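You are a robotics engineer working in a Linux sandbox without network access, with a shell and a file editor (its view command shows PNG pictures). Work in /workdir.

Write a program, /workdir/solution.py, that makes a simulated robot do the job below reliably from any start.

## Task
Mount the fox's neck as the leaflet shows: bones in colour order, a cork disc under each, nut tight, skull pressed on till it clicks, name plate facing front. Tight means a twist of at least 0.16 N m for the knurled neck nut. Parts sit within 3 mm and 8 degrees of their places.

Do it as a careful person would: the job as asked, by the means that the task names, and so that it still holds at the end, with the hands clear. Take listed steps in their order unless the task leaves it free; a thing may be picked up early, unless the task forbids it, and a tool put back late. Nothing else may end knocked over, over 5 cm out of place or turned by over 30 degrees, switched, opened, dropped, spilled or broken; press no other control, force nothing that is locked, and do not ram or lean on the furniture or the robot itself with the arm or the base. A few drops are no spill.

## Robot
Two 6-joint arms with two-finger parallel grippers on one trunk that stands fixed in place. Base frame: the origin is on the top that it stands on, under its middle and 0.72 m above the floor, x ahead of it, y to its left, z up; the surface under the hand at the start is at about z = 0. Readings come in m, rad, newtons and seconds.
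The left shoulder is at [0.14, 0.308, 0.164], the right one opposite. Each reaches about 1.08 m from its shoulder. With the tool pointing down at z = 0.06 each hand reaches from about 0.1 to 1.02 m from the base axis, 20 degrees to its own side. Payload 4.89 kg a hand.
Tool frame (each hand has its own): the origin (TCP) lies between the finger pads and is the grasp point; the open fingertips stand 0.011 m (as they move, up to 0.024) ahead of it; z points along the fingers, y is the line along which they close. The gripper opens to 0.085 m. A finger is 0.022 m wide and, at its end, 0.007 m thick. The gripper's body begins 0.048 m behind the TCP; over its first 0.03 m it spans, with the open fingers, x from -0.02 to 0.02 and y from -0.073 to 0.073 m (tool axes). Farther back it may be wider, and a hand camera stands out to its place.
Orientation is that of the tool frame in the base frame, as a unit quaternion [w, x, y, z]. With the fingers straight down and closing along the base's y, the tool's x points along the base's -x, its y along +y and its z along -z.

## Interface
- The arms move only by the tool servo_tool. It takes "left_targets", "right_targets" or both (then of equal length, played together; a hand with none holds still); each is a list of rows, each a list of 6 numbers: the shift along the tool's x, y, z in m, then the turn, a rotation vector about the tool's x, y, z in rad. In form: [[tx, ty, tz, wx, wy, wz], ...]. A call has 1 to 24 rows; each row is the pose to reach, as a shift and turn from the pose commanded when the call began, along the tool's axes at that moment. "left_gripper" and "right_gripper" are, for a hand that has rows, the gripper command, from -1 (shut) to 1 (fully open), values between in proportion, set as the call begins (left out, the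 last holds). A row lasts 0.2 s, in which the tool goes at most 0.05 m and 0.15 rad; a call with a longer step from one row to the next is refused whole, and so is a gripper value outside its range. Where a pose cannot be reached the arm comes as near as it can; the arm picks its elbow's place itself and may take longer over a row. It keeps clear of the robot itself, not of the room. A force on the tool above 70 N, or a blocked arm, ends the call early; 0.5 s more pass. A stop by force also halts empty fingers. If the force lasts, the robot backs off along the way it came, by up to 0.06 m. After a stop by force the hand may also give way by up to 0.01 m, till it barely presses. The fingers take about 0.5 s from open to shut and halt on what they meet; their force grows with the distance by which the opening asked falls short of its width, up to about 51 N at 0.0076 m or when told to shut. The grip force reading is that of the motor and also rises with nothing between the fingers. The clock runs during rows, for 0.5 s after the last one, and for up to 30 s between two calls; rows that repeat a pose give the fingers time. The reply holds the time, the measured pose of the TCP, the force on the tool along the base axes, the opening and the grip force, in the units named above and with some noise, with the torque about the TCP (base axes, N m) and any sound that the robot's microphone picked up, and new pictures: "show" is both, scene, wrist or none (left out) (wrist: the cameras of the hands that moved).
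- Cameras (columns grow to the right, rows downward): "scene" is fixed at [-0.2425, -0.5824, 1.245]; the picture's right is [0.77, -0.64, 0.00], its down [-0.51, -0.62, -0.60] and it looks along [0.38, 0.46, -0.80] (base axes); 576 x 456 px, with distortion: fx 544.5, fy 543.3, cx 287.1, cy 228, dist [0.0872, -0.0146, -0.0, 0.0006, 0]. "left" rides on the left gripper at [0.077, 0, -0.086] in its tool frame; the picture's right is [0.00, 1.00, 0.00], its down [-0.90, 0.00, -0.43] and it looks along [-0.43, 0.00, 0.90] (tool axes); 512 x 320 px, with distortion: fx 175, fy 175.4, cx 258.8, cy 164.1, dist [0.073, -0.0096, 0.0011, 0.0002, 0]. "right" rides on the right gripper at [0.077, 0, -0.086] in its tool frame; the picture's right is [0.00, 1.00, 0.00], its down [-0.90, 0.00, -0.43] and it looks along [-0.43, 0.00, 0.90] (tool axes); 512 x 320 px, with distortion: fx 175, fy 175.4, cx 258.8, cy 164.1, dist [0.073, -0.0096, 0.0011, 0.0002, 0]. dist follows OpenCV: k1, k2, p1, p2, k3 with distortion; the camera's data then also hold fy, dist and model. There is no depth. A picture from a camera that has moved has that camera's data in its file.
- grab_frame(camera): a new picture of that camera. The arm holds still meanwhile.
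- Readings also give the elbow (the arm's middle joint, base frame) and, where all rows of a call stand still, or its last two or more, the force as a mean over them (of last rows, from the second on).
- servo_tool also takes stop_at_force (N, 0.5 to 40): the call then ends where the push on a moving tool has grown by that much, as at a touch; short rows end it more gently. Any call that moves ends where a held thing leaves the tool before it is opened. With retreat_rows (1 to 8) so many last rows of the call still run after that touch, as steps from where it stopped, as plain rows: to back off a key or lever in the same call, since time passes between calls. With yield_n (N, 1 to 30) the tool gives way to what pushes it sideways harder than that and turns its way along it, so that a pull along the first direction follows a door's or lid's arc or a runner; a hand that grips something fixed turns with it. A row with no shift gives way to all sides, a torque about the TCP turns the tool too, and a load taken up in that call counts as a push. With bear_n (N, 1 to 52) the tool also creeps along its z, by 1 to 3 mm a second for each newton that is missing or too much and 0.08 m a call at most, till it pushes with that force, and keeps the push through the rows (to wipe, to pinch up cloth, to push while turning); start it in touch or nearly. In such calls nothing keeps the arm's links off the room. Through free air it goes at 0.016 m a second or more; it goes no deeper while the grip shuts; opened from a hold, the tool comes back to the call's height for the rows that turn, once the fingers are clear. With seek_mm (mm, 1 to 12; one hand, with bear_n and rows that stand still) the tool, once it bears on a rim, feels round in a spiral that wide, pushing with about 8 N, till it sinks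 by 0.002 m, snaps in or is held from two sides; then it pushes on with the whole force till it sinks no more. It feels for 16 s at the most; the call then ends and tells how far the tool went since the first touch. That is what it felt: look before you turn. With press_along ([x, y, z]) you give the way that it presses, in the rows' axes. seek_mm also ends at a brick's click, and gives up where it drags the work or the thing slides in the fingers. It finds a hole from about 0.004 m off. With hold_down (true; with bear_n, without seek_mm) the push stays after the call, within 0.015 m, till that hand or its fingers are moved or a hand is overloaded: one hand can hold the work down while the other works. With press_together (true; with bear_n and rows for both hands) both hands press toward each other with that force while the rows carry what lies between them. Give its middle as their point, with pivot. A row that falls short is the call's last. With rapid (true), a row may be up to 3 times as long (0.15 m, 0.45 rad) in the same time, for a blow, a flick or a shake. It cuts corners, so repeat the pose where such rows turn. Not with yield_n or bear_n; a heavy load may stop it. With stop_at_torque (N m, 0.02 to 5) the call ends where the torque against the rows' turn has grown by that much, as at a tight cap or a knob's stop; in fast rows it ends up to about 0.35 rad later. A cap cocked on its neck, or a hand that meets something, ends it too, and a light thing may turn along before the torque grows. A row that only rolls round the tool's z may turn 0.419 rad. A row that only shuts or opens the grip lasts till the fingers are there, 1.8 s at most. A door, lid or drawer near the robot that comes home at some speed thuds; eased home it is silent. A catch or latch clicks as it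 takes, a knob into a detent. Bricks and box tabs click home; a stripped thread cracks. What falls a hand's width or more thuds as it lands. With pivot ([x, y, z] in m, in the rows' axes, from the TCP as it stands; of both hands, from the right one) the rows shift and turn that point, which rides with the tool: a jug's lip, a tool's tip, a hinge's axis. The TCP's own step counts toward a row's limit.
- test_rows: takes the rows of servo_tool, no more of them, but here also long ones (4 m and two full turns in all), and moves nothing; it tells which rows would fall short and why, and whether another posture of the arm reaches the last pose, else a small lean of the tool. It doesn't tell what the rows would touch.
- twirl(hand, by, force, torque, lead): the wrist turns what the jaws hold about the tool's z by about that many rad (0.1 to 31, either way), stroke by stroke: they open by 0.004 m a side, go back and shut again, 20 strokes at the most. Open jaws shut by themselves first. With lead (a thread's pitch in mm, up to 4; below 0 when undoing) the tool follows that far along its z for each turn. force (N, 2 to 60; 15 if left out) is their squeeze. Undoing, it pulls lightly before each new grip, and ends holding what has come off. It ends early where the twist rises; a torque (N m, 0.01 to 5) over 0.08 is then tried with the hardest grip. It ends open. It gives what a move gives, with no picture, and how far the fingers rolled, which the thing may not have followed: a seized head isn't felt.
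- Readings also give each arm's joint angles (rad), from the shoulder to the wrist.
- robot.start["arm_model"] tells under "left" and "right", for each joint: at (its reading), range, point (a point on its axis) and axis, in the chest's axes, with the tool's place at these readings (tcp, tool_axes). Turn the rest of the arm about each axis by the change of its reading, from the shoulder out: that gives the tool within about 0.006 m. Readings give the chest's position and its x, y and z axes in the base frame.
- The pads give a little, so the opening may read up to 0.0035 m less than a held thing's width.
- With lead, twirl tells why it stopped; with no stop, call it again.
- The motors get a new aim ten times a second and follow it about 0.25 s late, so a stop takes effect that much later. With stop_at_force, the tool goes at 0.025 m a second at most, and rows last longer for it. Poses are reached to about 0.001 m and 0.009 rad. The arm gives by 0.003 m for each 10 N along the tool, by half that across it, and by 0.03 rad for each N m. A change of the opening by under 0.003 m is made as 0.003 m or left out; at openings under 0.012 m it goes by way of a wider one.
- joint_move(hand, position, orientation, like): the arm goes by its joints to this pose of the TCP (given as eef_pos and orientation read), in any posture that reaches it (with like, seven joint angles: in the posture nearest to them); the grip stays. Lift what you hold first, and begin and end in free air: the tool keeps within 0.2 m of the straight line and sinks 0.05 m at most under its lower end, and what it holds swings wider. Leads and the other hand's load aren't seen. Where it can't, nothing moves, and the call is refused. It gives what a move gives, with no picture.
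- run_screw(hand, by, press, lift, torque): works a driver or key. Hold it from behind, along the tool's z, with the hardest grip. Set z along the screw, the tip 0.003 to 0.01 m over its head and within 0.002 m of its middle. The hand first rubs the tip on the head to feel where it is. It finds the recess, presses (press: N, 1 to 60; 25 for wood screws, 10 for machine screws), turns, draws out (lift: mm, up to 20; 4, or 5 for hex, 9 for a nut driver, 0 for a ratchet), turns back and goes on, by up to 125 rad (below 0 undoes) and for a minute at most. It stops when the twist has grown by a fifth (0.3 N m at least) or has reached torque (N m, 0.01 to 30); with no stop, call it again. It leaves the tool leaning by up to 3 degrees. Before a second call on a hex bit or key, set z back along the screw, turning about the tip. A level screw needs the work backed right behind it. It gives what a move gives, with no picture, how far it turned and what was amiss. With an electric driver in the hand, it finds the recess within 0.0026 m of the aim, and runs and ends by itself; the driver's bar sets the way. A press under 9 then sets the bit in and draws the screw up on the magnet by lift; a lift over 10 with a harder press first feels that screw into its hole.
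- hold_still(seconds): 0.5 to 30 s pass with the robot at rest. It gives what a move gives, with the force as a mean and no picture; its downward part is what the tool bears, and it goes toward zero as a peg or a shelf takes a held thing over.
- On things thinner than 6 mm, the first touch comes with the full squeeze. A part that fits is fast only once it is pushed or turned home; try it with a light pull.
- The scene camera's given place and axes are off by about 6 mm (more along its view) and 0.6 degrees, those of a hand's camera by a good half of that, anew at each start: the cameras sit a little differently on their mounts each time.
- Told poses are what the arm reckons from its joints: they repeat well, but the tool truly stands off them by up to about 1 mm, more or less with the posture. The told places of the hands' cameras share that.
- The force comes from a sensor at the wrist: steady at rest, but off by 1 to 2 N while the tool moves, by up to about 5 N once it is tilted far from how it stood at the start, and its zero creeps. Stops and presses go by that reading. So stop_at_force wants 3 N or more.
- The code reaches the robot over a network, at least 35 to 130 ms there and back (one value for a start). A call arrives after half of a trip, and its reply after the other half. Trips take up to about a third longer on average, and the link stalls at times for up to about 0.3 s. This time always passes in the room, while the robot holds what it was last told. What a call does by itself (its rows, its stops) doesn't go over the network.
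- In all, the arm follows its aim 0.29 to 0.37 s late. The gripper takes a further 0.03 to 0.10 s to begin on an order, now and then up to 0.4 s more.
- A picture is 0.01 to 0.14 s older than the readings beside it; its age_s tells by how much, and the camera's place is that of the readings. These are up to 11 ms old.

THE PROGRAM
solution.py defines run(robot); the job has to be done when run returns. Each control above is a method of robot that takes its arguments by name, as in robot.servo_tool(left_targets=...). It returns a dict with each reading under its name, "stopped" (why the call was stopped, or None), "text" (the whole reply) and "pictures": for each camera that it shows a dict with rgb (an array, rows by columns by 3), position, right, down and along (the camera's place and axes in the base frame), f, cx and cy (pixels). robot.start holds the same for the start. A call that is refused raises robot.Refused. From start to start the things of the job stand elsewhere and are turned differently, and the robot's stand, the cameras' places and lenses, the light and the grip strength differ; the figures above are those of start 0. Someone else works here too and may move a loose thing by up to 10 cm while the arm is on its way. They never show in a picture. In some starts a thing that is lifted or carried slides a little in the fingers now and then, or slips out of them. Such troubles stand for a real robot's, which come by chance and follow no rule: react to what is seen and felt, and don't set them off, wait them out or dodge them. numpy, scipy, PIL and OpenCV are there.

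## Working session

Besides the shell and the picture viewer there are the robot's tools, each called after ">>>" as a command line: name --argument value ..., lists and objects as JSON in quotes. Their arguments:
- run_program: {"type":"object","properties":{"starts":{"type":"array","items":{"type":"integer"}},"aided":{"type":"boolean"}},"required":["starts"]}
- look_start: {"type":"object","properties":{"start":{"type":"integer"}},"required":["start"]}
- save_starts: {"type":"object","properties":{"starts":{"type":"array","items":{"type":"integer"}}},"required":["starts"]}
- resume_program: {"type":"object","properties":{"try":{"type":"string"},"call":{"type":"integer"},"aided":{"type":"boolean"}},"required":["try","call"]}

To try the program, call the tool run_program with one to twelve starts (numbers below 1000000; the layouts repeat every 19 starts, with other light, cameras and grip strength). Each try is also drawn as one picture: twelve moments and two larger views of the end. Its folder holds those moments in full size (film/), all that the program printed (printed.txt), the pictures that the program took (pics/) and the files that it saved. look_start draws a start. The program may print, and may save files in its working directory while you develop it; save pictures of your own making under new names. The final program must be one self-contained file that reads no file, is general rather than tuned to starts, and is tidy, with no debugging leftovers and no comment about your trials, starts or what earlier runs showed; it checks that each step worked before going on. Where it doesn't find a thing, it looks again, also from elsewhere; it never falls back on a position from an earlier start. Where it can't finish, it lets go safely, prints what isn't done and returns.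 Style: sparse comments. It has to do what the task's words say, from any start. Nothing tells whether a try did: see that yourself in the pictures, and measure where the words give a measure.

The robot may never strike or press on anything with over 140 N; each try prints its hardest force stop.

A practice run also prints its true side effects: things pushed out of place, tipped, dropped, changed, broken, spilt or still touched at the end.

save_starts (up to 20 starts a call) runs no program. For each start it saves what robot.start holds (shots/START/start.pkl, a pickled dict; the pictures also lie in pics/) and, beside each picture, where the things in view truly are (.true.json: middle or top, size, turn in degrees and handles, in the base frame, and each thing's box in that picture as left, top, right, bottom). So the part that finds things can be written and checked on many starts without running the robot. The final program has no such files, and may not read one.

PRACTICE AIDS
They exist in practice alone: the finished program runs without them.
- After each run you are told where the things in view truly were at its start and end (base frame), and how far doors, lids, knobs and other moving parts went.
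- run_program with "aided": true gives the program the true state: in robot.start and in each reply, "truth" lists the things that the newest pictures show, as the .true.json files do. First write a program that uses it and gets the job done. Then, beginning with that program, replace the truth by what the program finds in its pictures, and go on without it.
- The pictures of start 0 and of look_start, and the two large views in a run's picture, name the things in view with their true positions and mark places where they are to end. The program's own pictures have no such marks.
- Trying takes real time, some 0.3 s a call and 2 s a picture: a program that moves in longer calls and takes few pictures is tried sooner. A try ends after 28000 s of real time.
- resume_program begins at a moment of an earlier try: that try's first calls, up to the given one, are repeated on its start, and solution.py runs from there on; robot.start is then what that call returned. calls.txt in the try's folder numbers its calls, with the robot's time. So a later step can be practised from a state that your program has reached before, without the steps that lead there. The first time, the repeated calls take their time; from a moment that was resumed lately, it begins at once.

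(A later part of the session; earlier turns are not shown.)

```bash
cd /workdir && cat src/c_view.py src/d_sight.py
```

```text
# Pictures and the fitting of shapes to them.

class View:
    """One picture of a hand camera, with the tool's pose and opening at that moment."""

    def __init__(self, picture, tool, width):
        u, _, v = np.linalg.svd(np.array([picture['right'], picture['down'], picture['along']], float).T)
        self.told = pose(picture['position'], u @ v)
        self.f = np.array([picture['f'], picture.get('fy', picture['f'])])
        self.c = np.array([picture['cx'], picture['cy']])
        self.dist = np.array(picture.get('dist', np.zeros(5)), float)
        self.raw = np.asarray(picture['rgb'], np.float32) / 255
        self.tool, self.width = tool, width
        self.correct(np.eye(4), np.full(3, 0.4))

    def correct(self, mount, board_colour):
        """Applies the camera's offset on its mount, and takes the board's colour for grey."""
        self.T = self.told @ mount
        self.level = float(np.mean(board_colour))
        self.rgb = (self.raw * self.level / board_colour).astype(np.float32)
        self.warmth = self.rgb[..., 0] - self.rgb[..., 2]
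        soft = cv2.GaussianBlur(self.rgb, (0, 0), 0.6)
        self.hue = np.angle(chroma(soft))
        self.saturation = 1 - (soft.min(2) + 0.01) / (soft.max(2) + 0.01)
        self.free = 1 - cv2.dilate(self.silhouette(self.tool, hand_solids(self.width)), np.ones((5, 5), np.uint8))
        return self

    def project(self, points):
        q = put(inv(self.T), points)
        depth = np.maximum(q[..., 2], 1e-3)
        x, y = q[..., 0] / depth, q[..., 1] / depth
        k1, k2, p1, p2, k3 = self.dist
        r2 = np.minimum(x * x + y * y, 4.0)
        g = 1 + r2 * (k1 + r2 * (k2 + r2 * k3))
        return np.stack([x * g + 2 * p1 * x * y + p2 * (r2 + 2 * x * x),
                         y * g + p1 * (r2 + 2 * y * y) + 2 * p2 * x * y], -1) * self.f + self.c

    def shows(self, uv, margin=4):
        """Which pixels lie in the picture and are not hidden by the hand."""
        h, w = self.raw.shape[:2]
        ok = ((uv >= margin) & (uv <= np.array([w - 1, h - 1]) - margin)).all(-1)
        u, v = np.round(uv[ok]).astype(int).T
        ok[ok] = self.free[v, u] > 0
        return ok

    def at_height(self, uv, z):
        """The point at a height that a pixel shows."""
        ray = (uv - self.c) / self.f
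        for _ in range(6):
            ray = ray + (uv - self.project(put(self.T, [*ray, 1]))) / self.f / (1 + 0.15 * ray @ ray)
        way = self.T[:3, :3] @ [*ray, 1]
        return self.T[:3, 3] + way * (z - self.T[2, 3]) / way[2]

    def silhouette(self, T, solids, corner=(0, 0), shape=None):
        mask = np.zeros(shape or self.raw.shape[:2], np.uint8)
        for solid in solids:
            uv = self.project(put(T, solid)) - corner
            cv2.fillConvexPoly(mask, np.round(uv[hull(uv)] * 16).astype(np.int32), 1, shift=4)
        return mask


def sample(image, uv, how=cv2.INTER_LINEAR):
    uv = np.asarray(uv, np.float32)
    return cv2.remap(image.astype(np.float32, copy=False), uv[..., 0], uv[..., 1], how, borderMode=cv2.BORDER_CONSTANT)


def hull(uv):
    return cv2.convexHull(np.asarray(uv, np.float32), returnPoints=False).ravel()


def within(polygon, uv, margin=0.0):
    """Which points lie in a convex polygon (in the order that hull gives), grown by margin."""
    d = np.roll(polygon, -1, 0) - polygon
    n = np.c_[d[:, 1], -d[:, 0]] / np.maximum(norm(d), 1e-9)[:, None]
    return (uv @ n.T - (polygon * n).sum(1) < margin).all(1)


def outline(view, T, solids):
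    """Points along the outline of a union of convex solids, and its direction at each."""
    pixels = [view.project(put(T, solid)) for solid in solids]
    orders = [hull(uv) for uv in pixels]
    points, ways = [], []
    for i, (solid, uv, order) in enumerate(zip(solids, pixels, orders)):
        lengths = norm(uv[np.roll(order, -1)] - uv[order])
        ends = np.r_[0, np.cumsum(lengths)]
        s = np.arange(0.75, min(ends[-1], 3000), 1.5)
        k = np.searchsorted(ends, s, 'right') - 1
        way = (solid[np.roll(order, -1)] - solid[order])[k]
        point = solid[order][k] + way * ((s - ends[k]) / lengths[k])[:, None]
        at = view.project(put(T, point))
        keep = view.shows(at)
        for j in set(range(len(solids))) - {i}:
            keep &= ~within(pixels[j][orders[j]], at, 1.0)
        points.append(point[keep])
        ways.append(way[keep])
    return np.concatenate(points), np.concatenate(ways)


def edge_set(view, image, lines, placed, x, weight=1.0):
    """Input for fit: lines on a thing whose pose under the parameters x is placed(x)."""
    points, ways = lines
    uv = view.project(put(placed(x), points))
    d = view.project(put(placed(x), points + 0.01 * ways)) - uv
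    normal = np.c_[d[:, 1], -d[:, 0]] / np.maximum(norm(d), 1e-9)[:, None]
    return image, uv, normal, weight, lambda y: view.project(put(placed(y), points))


def seek_edges(image, uv, normal, reach):
    """Along each normal, the offset at which the image falls most steeply, and by how much."""
    s = np.arange(-reach - 1.5, reach + 1.6, 0.5)
    profile = sample(image, uv[:, None] + normal[:, None] * s[:, None], cv2.INTER_CUBIC)
    fall, s = profile[:, :-3] - profile[:, 3:], s[:-3] + 0.75
    k = 1 + np.argmax((fall * np.exp(-0.5 * (s / reach) ** 2))[:, 1:-1], 1)
    a, b, c = (fall[np.arange(len(k)), k + i] for i in (-1, 0, 1))
    offset = s[k] + 0.5 * np.clip(0.5 * (c - a) / np.maximum(2 * b - a - c, 1e-6), -1, 1)
    return offset, np.maximum(b, 0)


def fit(edges, spread, reaches, start=None):
    """Robust fit of parameters to image edges.

    edges(x) lists the edge sets; spread is each parameter's prior deviation from zero.
    Returns the parameters and the share of the points that lie on an edge.
    """
    spread = np.array(spread, float)
    x = np.zeros(len(spread)) if start is None else np.array(start, float)
    free = np.flatnonzero(spread)
    share = 0.0
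    for reach in reaches:
        J, r, w = [], [], []
        for image, uv, normal, weight, project in edges(x):
            if len(uv) < 3:
                continue
            offset, strength = seek_edges(image, uv, normal, reach)
            steps = [project(x + 1e-3 * spread * (np.arange(len(x)) == i)) - uv for i in free]
            J.append(np.array([(step * normal).sum(1) / 1e-3 for step in steps]).T)
            r.append(offset)
            w.append(weight * np.minimum(strength / max(np.percentile(strength, 70), 0.02), 1) ** 2)
        if not r:
            return x, 0.0
        J, r, w = np.concatenate(J), np.concatenate(r), np.concatenate(w)
        d = np.zeros(len(free))
        for scale in (reach, reach / 2, reach / 3, reach / 4):
            k = w / (1 + ((r - J @ d) / max(scale, 0.4)) ** 2) ** 2
            d = np.linalg.solve((J.T * k) @ J + np.eye(len(free)), (J.T * k) @ r - x[free] / spread[free])
        x[free] += d * spread[free]
        share = np.mean((np.abs(r - J @ d) < 0.8) & (w > 0.1 * w.max()))
    return x, share



# Finding things.

def grid(frame, half, step, z):
    x, y = (np.arange(-h, h + step / 2, step) for h in half)
    return put(frame, np.stack(np.meshgrid(x, y, [z - frame[2, 3]], indexing='ij'), -1)[:, :, 0])


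def find_board(views):
    """The board's pose, from its wooden rim."""
    step, size = 0.004, np.array([0.55, 0.75])
    points = grid(flat(0.4, 0, 0), size, step, BOARD_TOP)
    ridge = np.zeros(points.shape[:2], np.float32)
    for view in views:
        warm = sample(view.warmth * view.free, view.project(points))
        ridge = np.maximum(ridge, np.clip(cv2.morphologyEx(warm, cv2.MORPH_TOPHAT, np.ones((7, 7))) / 0.1, 0, 1))
    ridge = cv2.GaussianBlur(ridge, (0, 0), 1)
    best = (0, None)
    for yaw in np.radians(np.arange(-30, 30.1, 1)):
        corners = put(flat(0, 0, 0, yaw), oblong(*(BOARD_HALF - 0.005), 0))[:, 1::-1] / step
        half = np.ceil(corners.max(0)).astype(int) + 1
        rim = np.zeros(2 * half[::-1] + 1, np.float32)
        cv2.polylines(rim, [np.round(corners + half).astype(np.int32)], True, 1.0)
        _, score, _, (j, i) = cv2.minMaxLoc(cv2.matchTemplate(ridge, rim / rim.sum(), cv2.TM_CCORR))
        if score > best[0]:
            best = score, flat(*points[i + half[1], j + half[0]], yaw)
    return best[1] if best[0] > 0.35 else None


def board_colour(views, board):
    points = grid(board, BOARD_HALF - 0.02, 0.005, BOARD_TOP)
    pixels = np.concatenate([sample(v.raw, v.project(points))[v.shows(v.project(points))] for v in views])
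    grey = pixels.mean(1) + 1e-3
    return np.median(pixels / grey[:, None], 0) * np.median(grey)


def stencil(view, part, T, corner, shape):
    """Masks of a part's surface and of a band around it, in a window of the picture."""
    inside = view.silhouette(T, part.solids, corner, shape)
    band = cv2.dilate(inside, np.ones((7, 7), np.uint8)) - inside
    if part.hole:
        inside &= 1 - view.silhouette(T, [ring(0.6 * part.hole, part.height, 8)], corner, shape)
    return inside, band


def in_sight(view, part, T):
    return view.shows(view.project(put(T, part.points[::3]))).mean()


def match(view, part, T):
    """How well a part at a pose explains the picture, up to about 1."""
    inside, band = (mask & view.free > 0 for mask in stencil(view, part, T, (0, 0), None))
    if not inside.any() or not band.any():
        return 0.0
    likeness = part.likeness(view)
    return part.colour_fit(np.median(view.rgb[inside], 0) + 1e-4) * (likeness[inside].mean() - likeness[band].mean())


def refine(views, part, T, spread, reaches=(3, 2, 1.5, 1.5)):
    """The pose near T at which a part's outline fits best, and how sure that sighting is."""
    images = [part.contrast(view) for view in views]

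    def placed(x):
        return nudged(T, x, part.grip)

    def edges(x):
        return [edge_set(v, image, outline(v, placed(x), part.solids), placed, x) for v, image in zip(views, images)]

    x, share = fit(edges, spread, reaches)
    return placed(x), np.sqrt(share * np.clip(match(views[0], part, placed(x)), 0, 1))


def best_turn(view, part, likeness, centre):
    """The flat pose near a point at which a part's silhouette covers most of its colour."""
    middle = UP * part.points[:, 2].mean()
    uv = view.project(centre + middle)
    sweep = view.project(centre + drum((part.radius, part.points[:, 2].min()), (part.radius, part.height)))
    size = int(np.abs(sweep - uv).max()) + 4
    slack = size * (3 if part.period == 0 else 5) // 10
    if size > 200:
        return 0, None
    window = cv2.getRectSubPix(np.pad(likeness, 1).astype(np.float32), (2 * (size + slack) + 1,) * 2, tuple(uv + 1))
    best = (-1, None)
    for yaw in np.arange(0, part.period or 0.1, np.pi / 15):
        inside, band = stencil(view, part, flat(*centre, yaw), uv - size, (2 * size + 1,) * 2)
        kernel = (inside / max(inside.sum(), 1) - band / max(band.sum(), 1)).astype(np.float32)
        _, score, _, spot = cv2.minMaxLoc(cv2.matchTemplate(window, kernel, cv2.TM_CCORR))
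        if score > best[0]:
            best = score, flat(*(view.at_height(uv + spot - slack, (centre + middle)[2]) - middle), yaw)
    return best


def search(view, part, z, region, half, count=8):
    """Flat poses at height z in a region at which the part is seen, with their scores, best first."""
    likeness = part.likeness(view) * view.free
    points = grid(region, half, 0.002, z + part.points[:, 2].mean())
    core = max(np.ptp(part.solids[0], axis=0)[:2].min() / 0.002, 8)
    plan = sample(likeness, view.project(points))
    heat = cv2.GaussianBlur(plan, (0, 0), core / 3.5) - 0.7 * cv2.GaussianBlur(plan, (0, 0), core)
    found = []
    for _ in range(count):
        _, top, _, (j, i) = cv2.minMaxLoc(heat)
        if top < 0.15:
            break
        cv2.circle(heat, (j, i), int(1.3 * core), 0, -1)
        score, T = best_turn(view, part, likeness, np.r_[points[i, j, :2], z])
        if score > 0.2 and norm(T[:2, 3] - points[i, j, :2]) > 0.006:
            score, T = best_turn(view, part, likeness, T[:3, 3])
        if score < 0.2 or any(gap(T, other)[0] < 0.005 for _, other in found):
            continue
        T, score = refine([view], part, T, [0.003, 0.003, 0, 0, 0, 0.15 * bool(part.period)])
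        found.append((score * min(1, 1.5 * in_sight(view, part, T)), T))
    return sorted(found, key=lambda f: -f[0])


def locate(views, part, z, region, half, count=8):
    """Like search, but each sighting is weighed by all the views that ought to show it."""
    sightings = [search(view, part, z, region, half, count) for view in views]
    weighed = []
    for score, T in itertools.chain(*sightings):
        votes = [max([0] + [s for s, U in seen if gap(T, U)[0] < 0.012])
                 for view, seen in zip(views, sightings) if in_sight(view, part, T) > 0.9]
        weighed.append((0.6 * score + 0.4 * np.mean(votes or [0]), T))
    found = []
    for score, T in sorted(weighed, key=lambda f: -f[0]):
        if all(gap(T, U)[0] > 0.018 for _, U in found):
            found.append((score, T))
    return found


def slot_in_front(views, plinth):
    """The plinth's pose, turned so that the brass frame of its slot is at the front."""
    def brass(T):
        return sum(view.warmth[view.silhouette(T, [SLOT_FRAME]) > 0].sum() for view in views)

    return max(plinth, plinth @ flat(0, 0, 0, np.pi), key=brass)


def finger_lines():
    """The sharp edges of the fully open pads, in the tool's frame."""
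    points, ways = [], []
    for side in (1, -1):
        for a, b, count in [((8, 42.6, 10.7), (-8, 42.6, 10.7), 12), ((-10.2, 42.6, 5), (-10.2, 42.6, -24), 30),
                            ((-10.2, 43.6, -26.3), (-10.2, 46.1, -26.3), 4)]:
            a, b = np.array([a, b]) * [MM, side * MM, MM]
            points.append(np.linspace(a, b, count))
            ways.append(np.tile((a - b) * side, (count, 1)))
    return np.concatenate(points), np.concatenate(ways)


def through(view, mount, T):
    """The pose at which T would appear if the camera sat on its mount with another offset."""
    return view.T @ inv(view.told @ nudged(np.eye(4), mount)) @ T


def rough_mount(views):
    """The camera's shift on its mount, from where the open fingers appear."""
    def fall(shift):
        _, uv, normal, _, _ = edge_set(views[0], None, finger_lines(),
                                       lambda x: through(views[0], x, views[0].tool), shift)
        both = np.array([uv - 1.5 * normal, uv + 1.5 * normal])
        return sum(np.clip(np.diff(sample(grey, both), axis=0), -0.1, 0.15).sum() for grey in greys)

    greys = [view.rgb.mean(2) for view in views]
    across, along = np.arange(-6, 6.1, 1.5) * MM, np.arange(-10, 10.1, 2.5) * MM
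    return max((np.r_[shift, 0, 0, 0] for shift in itertools.product(across, across, along)), key=fall)


def plinth_edges(view, placed, x, rod=False):
    def edges(image, solid):
        return edge_set(view, image, outline(view, placed(x), [solid]), placed, x)

    sets = [edges(view.warmth, SLOT_FRAME), edges(-view.warmth, SLOT_MOUTH)]
    if rod:
        points, ways = outline(view, placed(x), [block(0.0035, 0.0035, 0.12, SQUARE_LENGTH, ROD_FOOT[:2])])
        upright = np.abs(ways[:, 2]) > 0.01
        sets.append(edge_set(view, -view.rgb.mean(2), (points[upright], ways[upright]), placed, x, 0.5))
    return sets


def calibrate(views, close_views, mount, plinth):
    """Fits the camera's offset to the fingers, and with it the plinth to its slot and rod."""
    def edges(x, rod):
        sets = []
        for view in views + close_views:
            sets.append(edge_set(view, -view.rgb.mean(2), finger_lines(),
                                 lambda y, v=view: through(v, y[:6], v.tool), x, 0.5))
            if plinth is not None:
                sets += plinth_edges(view, lambda y, v=view: through(v, y[:6], nudged(plinth, y[6:])), x,
                                     rod and view in close_views)
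        return sets

    spread = [0.004, 0.004, 0.005, 0.006, 0.006, 0.006, 0.005, 0.005, 0.0005, 0, 0, 0.03]
    x, _ = fit(lambda x: edges(x, False), spread, (3, 3, 2, 2), np.r_[mount, np.zeros(6)])
    x, share = fit(lambda x: edges(x, True), spread, (4, 3, 2, 1.5, 1.5), x)
    return x[:6], None if plinth is None else nudged(plinth, x[6:]), share


def sight_slot(views, plinth):
    """The plinth's pose as these views show it at the slot."""
    def placed(x):
        return nudged(plinth, x, SLOT_FLOOR)

    x, share = fit(lambda x: [edges for view in views for edges in plinth_edges(view, placed, x)],
                   [0.002, 0.002, 0, 0, 0, 0.01], (3, 2, 1.5, 1.5))
    return placed(x), share
```

```bash
cd /workdir && cat src/e_linkage.py src/f_arm.py src/g_scene.py
```

```text
# The arms' kinematics and the room they need.

def hand_axes(yaw, tilt):
    """Fingers down, leaning by tilt with the wrist toward yaw; the camera is then on top."""
    return rot((0, 0, yaw)) @ rot((0, tilt, 0)) @ np.diag([-1.0, 1.0, -1.0])


def angle(axis, u, v):
    return np.arctan2(axis @ np.cross(u, v), u @ v - (axis @ u) * (axis @ v))


def beads(a, b, radius, count):
    return np.c_[np.linspace(a, b, count), np.full(count, radius)]


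def hand_balls(width):
    """Balls (x, y, z, radius) that cover the gripper and its camera, in the tool's frame."""
    end, y = fingertip(width), width / 2
    half = [beads((x, y + 0.0035, end - 0.0035), (x, y + 0.0035, end - 0.03), 0.0035, 4) for x in (-0.0075, 0, 0.0075)]
    half += [beads((0, y + 0.009, end - 0.014), (0, y + 0.012, end - 0.032), 0.008, 3),
             beads((0, y + 0.018, end - 0.055), (0, 0.04, -0.075), 0.018, 3),
             beads((0, 0.016, -0.068), (-0.036, 0.014, -0.11), 0.02, 3),
             beads((0.085, 0.01, -0.092), (0.085, 0.01, -0.106), 0.011, 2),
             beads((0.064, 0.008, -0.1), (0.04, 0.008, -0.12), 0.018, 2)]
    half = np.concatenate(half)
    return np.r_[half, half * [1, -1, 1, 1], beads((0, 0, -0.1), (0, 0, -0.19), 0.04, 4)]


def part_balls(part):
    bounds = [(solid.min(0), solid.max(0)) for solid in part.solids]
    return np.array([[*(low + high) / 2, (high - low).max() / 2] for low, high in bounds])


def carried(T, balls):
    return np.c_[put(T, balls[:, :3]), balls[:, 3]]


def between(balls, others):
    return (norm(balls[:, None, :3] - others[:, :3]) - balls[:, None, 3] - others[:, 3]).min()


class Boxes:
    """Obstacles, as the bounding boxes of posed solids."""

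    def __init__(self, shapes):
        frames, halves = [], []
        for T, solids in shapes:
            for solid in solids:
                frames.append(inv(T @ pose((solid.min(0) + solid.max(0)) / 2)))
                halves.append(np.ptp(solid, axis=0) / 2)
        self.frames, self.halves = np.array(frames), np.array(halves)

    def distance(self, balls):
        local = (self.frames[:, :3, :3] @ balls[:, :3].T + self.frames[:, :3, 3:]).transpose(0, 2, 1)
        return (norm(np.maximum(np.abs(local) - self.halves[:, None], 0)) - balls[:, 3]).min()


class Linkage:
    """A six-joint arm whose second to fourth axes are parallel; it keeps the posture it starts in."""

    def __init__(self, model, chest):
        self.real = norm(np.array(model['axis'])) > 0.5
        self.zero = np.array(model['at'])[self.real]
        self.low, self.high = np.array(model['range'])[self.real].T
        axes = np.array(model['axis'])[self.real] @ chest[:3, :3].T
        self.axes = axes / norm(axes)[:, None]
        self.points = p = put(chest, np.array(model['point'])[self.real])
        self.tool = chest @ pose(model['tcp'], rot(rotvec(np.array(model['tool_axes']).T)))
        self.wrist = p[5] + self.axes[5] * ((p[4] - p[5]) @ self.axes[5])
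        upper_end = p[2] + self.axes[1] * ((p[1] - p[2]) @ self.axes[1])
        self.links = [beads(p[0] - 0.12 * UP, p[0], 0.07, 3), beads(p[1], upper_end, 0.06, 8),
                      np.r_[beads(p[2], p[3], 0.045, 9), [[*p[2], 0.07]]],
                      beads(p[3], p[4], 0.056, 3), beads(p[4], self.wrist, 0.056, 3)[1:]]

    def frames(self, q):
        T, frames = np.eye(4), []
        for axis, point, turn in zip(self.axes, self.points, q - self.zero):
            R = rot(axis * turn)
            T = T @ pose(point - R @ point, R)
            frames.append(T)
        return frames

    def forward(self, q):
        return self.frames(q)[-1] @ self.tool

    def jacobian(self, q, point):
        frames = self.frames(q)
        axes = np.array([T[:3, :3] @ axis for T, axis in zip(frames, self.axes)])
        points = np.array([put(T, p) for T, p in zip(frames, self.points)])
        return np.r_[np.cross(axes, point - points).T, axes.T]

    def inverse(self, T):
        """The joint angles for a tool pose, or None where it is out of reach."""
        a, p, n = self.axes, self.points, self.axes[1]
        D = T @ inv(self.tool)
        out, offset = put(D, self.wrist) - p[0], (self.wrist - p[0]) @ n
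        ahead = np.cross(n, a[0]) * np.sign(np.cross(n, a[0]) @ (self.wrist - p[0]))
        span = out @ out - (out @ a[0]) ** 2 - offset ** 2
        if span < 0.1 ** 2:
            return None
        base = angle(a[0], offset * n + np.sqrt(span) * ahead, out)
        D = pose(p[0], rot(-base * a[0])) @ pose(-p[0]) @ D
        last = D[:3, :3] @ a[5]
        fifth = np.cross(n, last) * np.sign(np.cross(n, a[5]) @ a[4])
        fifth /= max(norm(fifth), 1e-6)
        pitch = angle(n, a[4], fifth)
        goal = put(D, self.wrist) + rot(n * pitch) @ (p[3] - self.wrist)
        upper, fore, whole = (v - n * (v @ n) for v in (p[2] - p[1], p[3] - p[2], goal - p[1]))
        bend = (whole @ whole - upper @ upper - fore @ fore) / (2 * norm(upper) * norm(fore))
        if abs(bend) > 0.97:
            return None
        elbow = np.arccos(bend) * np.sign(angle(n, upper, fore)) - angle(n, upper, fore)
        shoulder = angle(n, upper + rot(n * elbow) @ fore, whole)
        q = self.zero + [base, shoulder, elbow * np.sign(a[2] @ n), (pitch - shoulder - elbow) * np.sign(a[3] @ n),
                         angle(fifth, rot(n * pitch) @ a[5], last), angle(last, fifth, D[:3, :3] @ a[4])]
        middle = (self.low + self.high) / 2
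        q = middle + wrap(q - middle)
        return q if (q > self.low + 0.04).all() and (q < self.high - 0.04).all() else None

    def balls(self, q, hand):
        frames = self.frames(q)
        return [carried(T, link) for T, link in zip(frames, self.links)] + [carried(frames[5] @ self.tool, hand)]

    def room(self, q, hand, boxes, other_arm):
        """The least distance from the moving parts of the arm to anything else."""
        links = self.balls(q, hand)
        moving = np.concatenate(links[1:])
        bulky = np.concatenate(links[2:5] + [links[5][:len(hand_balls(0.04))]])
        bulky = bulky[bulky[:, 3] > 0.01]
        return min(boxes.distance(moving), boxes.distance(links[2]) - 0.03, (bulky[:, 2] - bulky[:, 3]).min() - BOARD_TOP,
                   between(moving, other_arm) - 0.02, between(links[5], links[2]),
                   between(np.concatenate(links[4:]), np.concatenate(links[:2])) - 0.01)


# Moving one arm.

OPEN = 0.085
JOINT_STEP = np.radians(0.1)
CAMERA = np.array([0.076, 0.0, -0.086])


def camera_at(point, yaw, tilt):
    return pose(point, hand_axes(yaw, tilt)) @ pose(-CAMERA)


class Slipped(Trouble):
    """The held part has left the fingers."""


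class Arm:
    def __init__(self, cell, side):
        self.cell, self.side = cell, side
        chest = pose(cell.reply['chest position'], np.array(cell.reply['chest axes']).T)
        self.linkage = Linkage(cell.reply['arm_model'][side], chest)
        self.aim, self.opening = self.pose, OPEN
        self.mount, self.board_colour = np.zeros(6), np.full(3, 0.4)
        self.part, self.in_hand = None, None
        self.plinth, self.rod_error = None, np.zeros(3)

    def reading(self, name):
        return np.array(self.cell.reply[f'{self.side}_{name}'], float)

    @property
    def pose(self):
        q = self.reading('orientation')
        return pose(self.reading('eef_pos'), Rotation.from_quat(np.roll(q, -1)).as_matrix())

    @property
    def joints(self):
        return self.reading('joint angles')[self.linkage.real]

    @property
    def force(self):
        return self.reading('contact_force')

    @property
    def part_pose(self):
        return self.pose @ self.in_hand

    def corrected(self, view):
        return view.correct(nudged(np.eye(4), self.mount), self.board_colour)

    def look(self):
        picture = self.cell.robot.grab_frame(camera=self.side)['pictures'][self.side]
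        keep_view(self, picture)  #dbg
        return self.corrected(View(picture, self.pose, float(self.reading('gripper_width'))))

    def send(self, poses, opening=None, **options):
        """One call of servo_tool. Returns why it was stopped, if it was."""
        steps = [inv(self.aim) @ T for T in poses]
        options[self.side + '_targets'] = [np.r_[T[:3, 3], rotvec(T[:3, :3])].tolist() for T in steps]
        if opening is not None:
            self.opening = float(np.clip(opening, 0, OPEN))
            options[self.side + '_gripper'] = 2 * self.opening / OPEN - 1
        reply = self.cell.reply = self.cell.robot.servo_tool(**options)
        if "on the row's line" in reply['text']:
            way = poses[-1][:3, 3] - self.aim[:3, 3]
            self.aim = blend(self.aim, poses[-1], (self.pose - self.aim)[:3, 3] @ way / max(way @ way, 1e-9))
        else:
            self.aim = self.pose if reply['stopped'] or 'bear_n' in options else poses[-1]
        trace(self, poses, options)  #dbg
        if self.part and not self.has_part():
            self.part = None
            raise Slipped('the part slipped out of the fingers')
        return reply['stopped']

    def has_part(self):
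        return 'left the tool' not in self.cell.reply['text'] and self.reading('gripper_width') > self.opening + 0.0015

    def follow(self, poses, opening=None, step=0.04, **options):
        """Goes through poses by straight lines; returns why it was stopped, if it was."""
        rows = []
        for A, B in zip([self.aim] + poses, poses):
            distance, turn = gap(A, B)
            count = int(max(distance / step, turn / 0.125)) + 1
            rows += [blend(A, B, (i + 1) / count) for i in range(count)]
        rows.append(rows[-1])
        while rows:
            far = [gap(self.aim, T)[1] > 1.8 for T in rows[:24]] + [True]
            count = max(far.index(True), 1)
            stopped = self.send(rows[:count], opening, **options)
            if stopped:
                return stopped
            rows, opening = rows[count:], None
        return None

    def move(self, *poses, opening=None, step=0.04):
        """A move through free air."""
        stopped = self.follow(list(poses), opening, step)
        distance, turn = gap(self.pose, poses[-1])
        if stopped or distance > 0.012 or turn > 0.06:
            self.aim = self.pose
            raise Trouble(f'the {self.side} arm did not get where it should')
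        self.aim = blend(self.aim, self.pose, 0.35)
        if distance > 0.002 or turn > 0.012:
            self.aim = self.pose
            self.follow([poses[-1]])

    def feel(self, shift, force, step=0.005):
        """A slow straight move that ends at a touch; returns whether it touched."""
        return bool(self.follow([moved(self.aim, shift)], step=max(step, norm(shift) / 22), stop_at_force=force))

    def seek(self, force, radius):
        """Bears down with the held part and feels round for the place where it sinks."""
        self.send([self.aim] * 3, bear_n=force, seek_mm=radius / MM)

    def grip(self, opening):
        self.send([self.aim] * 3, opening)

    def settle(self, part_pose):
        """Brings the held part to a pose more exactly, by whole steps of the joints' encoders."""
        choices = np.array(list(itertools.product((0, 1, -1, 2, -2), repeat=6)))
        weights = 1 / np.array([0.00015, 0.00015, 0.001, 0.005, 0.005, 0.008])
        for _ in range(3):
            now = self.part_pose
            error = np.r_[part_pose[:3, 3] - now[:3, 3], rotvec(part_pose[:3, :3] @ now[:3, :3].T)]
            note('settle', error * 1e3)  #dbg
            if norm(error[:2]) < 0.0003 and np.abs(error * weights)[2:].max() < 2:
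                break
            J = self.linkage.jacobian(self.joints, now[:3, 3]) * JOINT_STEP
            steps = choices + np.round(np.linalg.solve(J, error))
            best = steps[np.argmin(norm((steps @ J.T - error) * weights) ** 2 + 0.3 * np.count_nonzero(steps, 1))]
            q = self.joints
            change = inv(self.linkage.forward(q)) @ self.linkage.forward(q + best * JOINT_STEP)
            self.follow([self.aim @ change])

    def balls(self, opening=None):
        balls = hand_balls(self.opening if opening is None else opening)
        return np.r_[balls, carried(self.in_hand, part_balls(self.part))] if self.part else balls

    def measurer(self, without=None):
        """A function that tells how much room the arm has at some joint angles."""
        other = next(arm for arm in self.cell.arms if arm is not self)
        other_balls = np.concatenate(other.linkage.balls(other.joints, other.balls()))
        boxes = self.cell.scene.obstacles(without)
        return lambda q, balls: -1 if q is None else self.linkage.room(q, balls, boxes, other_balls)

    def travel(self, goal, opening=None):
        """Goes to a pose in free air, as directly as the things around allow."""
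        room, balls = self.measurer(), self.balls(max(self.opening, opening or 0))
        first, last = self.joints, self.linkage.inverse(goal)
        if room(last, balls) < 0.001:
            raise Trouble(f'the {self.side} arm has no room at its goal')
        at_ends = min(room(first, balls), room(last, balls)) - 0.002
        for margin, height in itertools.product((0.02, 0.007), (0, 0.15, 0.22, 0.3, 0.36, 0.44)):
            up, down = ([moved(T, UP * rise) for rise in np.linspace(0, max(height - T[2, 3], 0), 6)]
                        for T in (self.aim, goal))
            lines = [self.linkage.inverse(T) for T in up[1:] + down[::-1]]
            if any(q is None for q in lines):
                continue
            sweep = np.linspace(lines[4], lines[5], int(np.abs(lines[5] - lines[4]).max() / 0.04) + 2)
            if all(room(q, balls) >= min(margin, at_ends) for q in itertools.chain(sweep[::-1], lines)):
                return self.move(up[-1], *self.strides(sweep), down[-1], goal, opening=opening)
        raise Trouble(f'the {self.side} arm finds no free way')

    def strides(self, sweep):
        """Tool poses along a sweep of the joints, each about one row from the last."""
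        poses = [self.linkage.forward(q) for q in sweep]
        costs = [max(d / 0.039, t / 0.12) for d, t in (gap(A, B) for A, B in zip(poses, poses[1:]))]
        ends = np.r_[0, np.cumsum(costs)]
        at = np.interp(np.linspace(0, ends[-1], int(ends[-1] * 1.05) + 2)[1:-1], ends, np.linspace(0, 1, len(ends)))
        return [self.linkage.forward(sweep[0] + share * (sweep[-1] - sweep[0])) for share in at]


# What is where.

SURE = 0.55
TRUNK = [(np.eye(4), [block(0.09, 0.05, 0, 0.14, (-0.02, 0))]),
         (pose((0, 0, 0.11), rot((0, -0.23, 0))), [block(0.035, 0.035, 0, 1.0)])]
UNSEEN_THINGS = block(0.3, 0.6, 0, 0.24, (0.45, 0))
# The leaflet leans back from the board's far edge.
LEAFLET = pose((BOARD_HALF[0] + 0.01, 0, -BOARD_TOP), rot((0, 0.62, 0))), block(0.05, 0.6, 0, 0.335, (0.05, 0))
STEPS = [COLLAR, PLATE] + [part for neck_bone in BONES for part in (DISC, neck_bone)] + [NUT, SKULL]


class Thing:
    def __init__(self, part, T):
        self.part, self.T = part, T


class Scene:
    def __init__(self):
        self.board = self.plinth = None
        self.loose, self.stands, self.mounted = [], [], []

    def seat(self, part):
        """Where the next part belongs, in the plinth's frame."""
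        if part is PLATE:
            return flat(*SLOT_FLOOR, np.pi / 2)
        if part is SKULL:
            return flat(*ROD_FOOT[:2], ROD_LENGTH - 0.01, np.pi / 2)
        return flat(*ROD_FOOT[:2], sum(t.part.height for t in self.mounted if t.part is not PLATE), -np.pi / 2)

    def shapes(self, without=None):
        """The things that stand on the board and the plinth."""
        shapes = [(t.T, t.part.solids) for t in self.loose if t is not without]
        shapes += [(t.T, STANDS[t.part][1]) for t in self.stands]
        shapes += [(self.plinth @ t.T, t.part.solids) for t in self.mounted]
        return shapes + [(self.plinth, [block(0.0035, 0.0035, 0, ROD_LENGTH, ROD_FOOT[:2])])]

    def obstacles(self, without=None):
        if self.plinth is None:
            return Boxes(TRUNK + [(np.eye(4), [UNSEEN_THINGS])])
        furniture = [(self.plinth, PLINTH.solids), (self.board @ LEAFLET[0], [LEAFLET[1]])]
        return Boxes(TRUNK + furniture + self.shapes(without))

    def stand_under(self, part, T):
        reach = 0.04 if part is SKULL else 0.008
        return next((t for t in self.stands if t.part is part and norm(t.T[:2, 3] - T[:2, 3]) < reach), None)

    def level(self, part, T):
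        """The height of whatever would carry a part at this place."""
        if self.stand_under(part, T):
            return BOARD_TOP + STANDS[part][0]
        if (np.abs(put(inv(self.plinth), T[:3, 3])[:2]) < PLINTH.solids[0][0, :2]).all():
            return BOARD_TOP + PLINTH_HEIGHT
        return BOARD_TOP if (np.abs(put(inv(self.board), T[:3, 3])[:2]) < BOARD_HALF).all() else 0.0

    def missing(self, part):
        return STEPS.count(part) - sum(t.part is part for t in self.loose + self.mounted)

    def add(self, part, T):
        """Notes a sighting, unless another thing is known to be there."""
        others = [shape for shape in self.shapes() if part not in STANDS or shape[1] is not STANDS[part][1]]
        if not self.missing(part) or Boxes(others).distance(np.array([[*put(T, part.grip * UP), 0]])) < 0.003:
            return None
        if part is PLATE and T[:3, 0] @ self.plinth[:3, 1] < 0:
            T = T @ flat(0, 0, 0, np.pi)
        self.loose.append(Thing(part, T))
        return self.loose[-1]

    def find_stands(self, views):
        """Finds the things that wait on stands, and so the stands."""
        for part in (SKULL, PLATE, DISC):
            if any(t.part is part for t in self.stands):
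                continue
            found = locate(views, part, BOARD_TOP + STANDS[part][0], self.board, BOARD_HALF, 30 if part is DISC else 16)
            if part is PLATE:
                found = sorted(((score + max(match(view, HOLDER, T) for view in views) - 0.15, T)
                                for score, T in found), key=lambda f: -f[0])
            note('stand', part.name, [round(float(f[0]), 2) for f in found[:10]])  #dbg
            for score, T in found:
                thing = self.add(part, T) if score > SURE else None
                if thing:
                    self.stands.append(Thing(part, thing.T))

    def update(self, views, reach=np.inf, skip=None):
        """Checks the loose things within reach of the cameras, and looks for those that are missing."""
        for thing in list(self.loose):
            near = [v for v in views if norm(v.T[:2, 3] - thing.T[:2, 3]) < reach]
            fits = [refine([v], thing.part, thing.T, [0.003, 0.003, 0, 0, 0, 0.1 * bool(thing.part.period)], (5, 3, 2, 1.5))
                    for v in near if in_sight(v, thing.part, thing.T) > 0.85]
            if fits:
                T, score = max(fits, key=lambda f: f[1])
                if score > SURE - 0.05:
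                    thing.T = T
                elif thing.part is not PLATE:
                    note('gone', thing.part.name, thing.T[:3, 3] * 1e3, '%.2f' % score)  #dbg
                    self.loose.remove(thing)
        for part in dict.fromkeys(STEPS):
            levels = [BOARD_TOP + PLINTH_HEIGHT] + [t.T[2, 3] for t in self.stands if t.part is part][:1] + [BOARD_TOP, 0]
            for z in levels[1:2] if part is PLATE else levels:
                if not self.missing(part) or part is skip:
                    break
                for score, T in locate(views, part, z, self.board, BOARD_HALF + 0.1, 30 if part.period == 0 else 6):
                    if score > SURE + 0.05 and abs(self.level(part, T) - z) < MM and self.add(part, T):
                        note('found', part.name, T[:3, 3] * 1e3, '%.0f %.2f' % (np.degrees(yaw_of(T)), score))  #dbg
```

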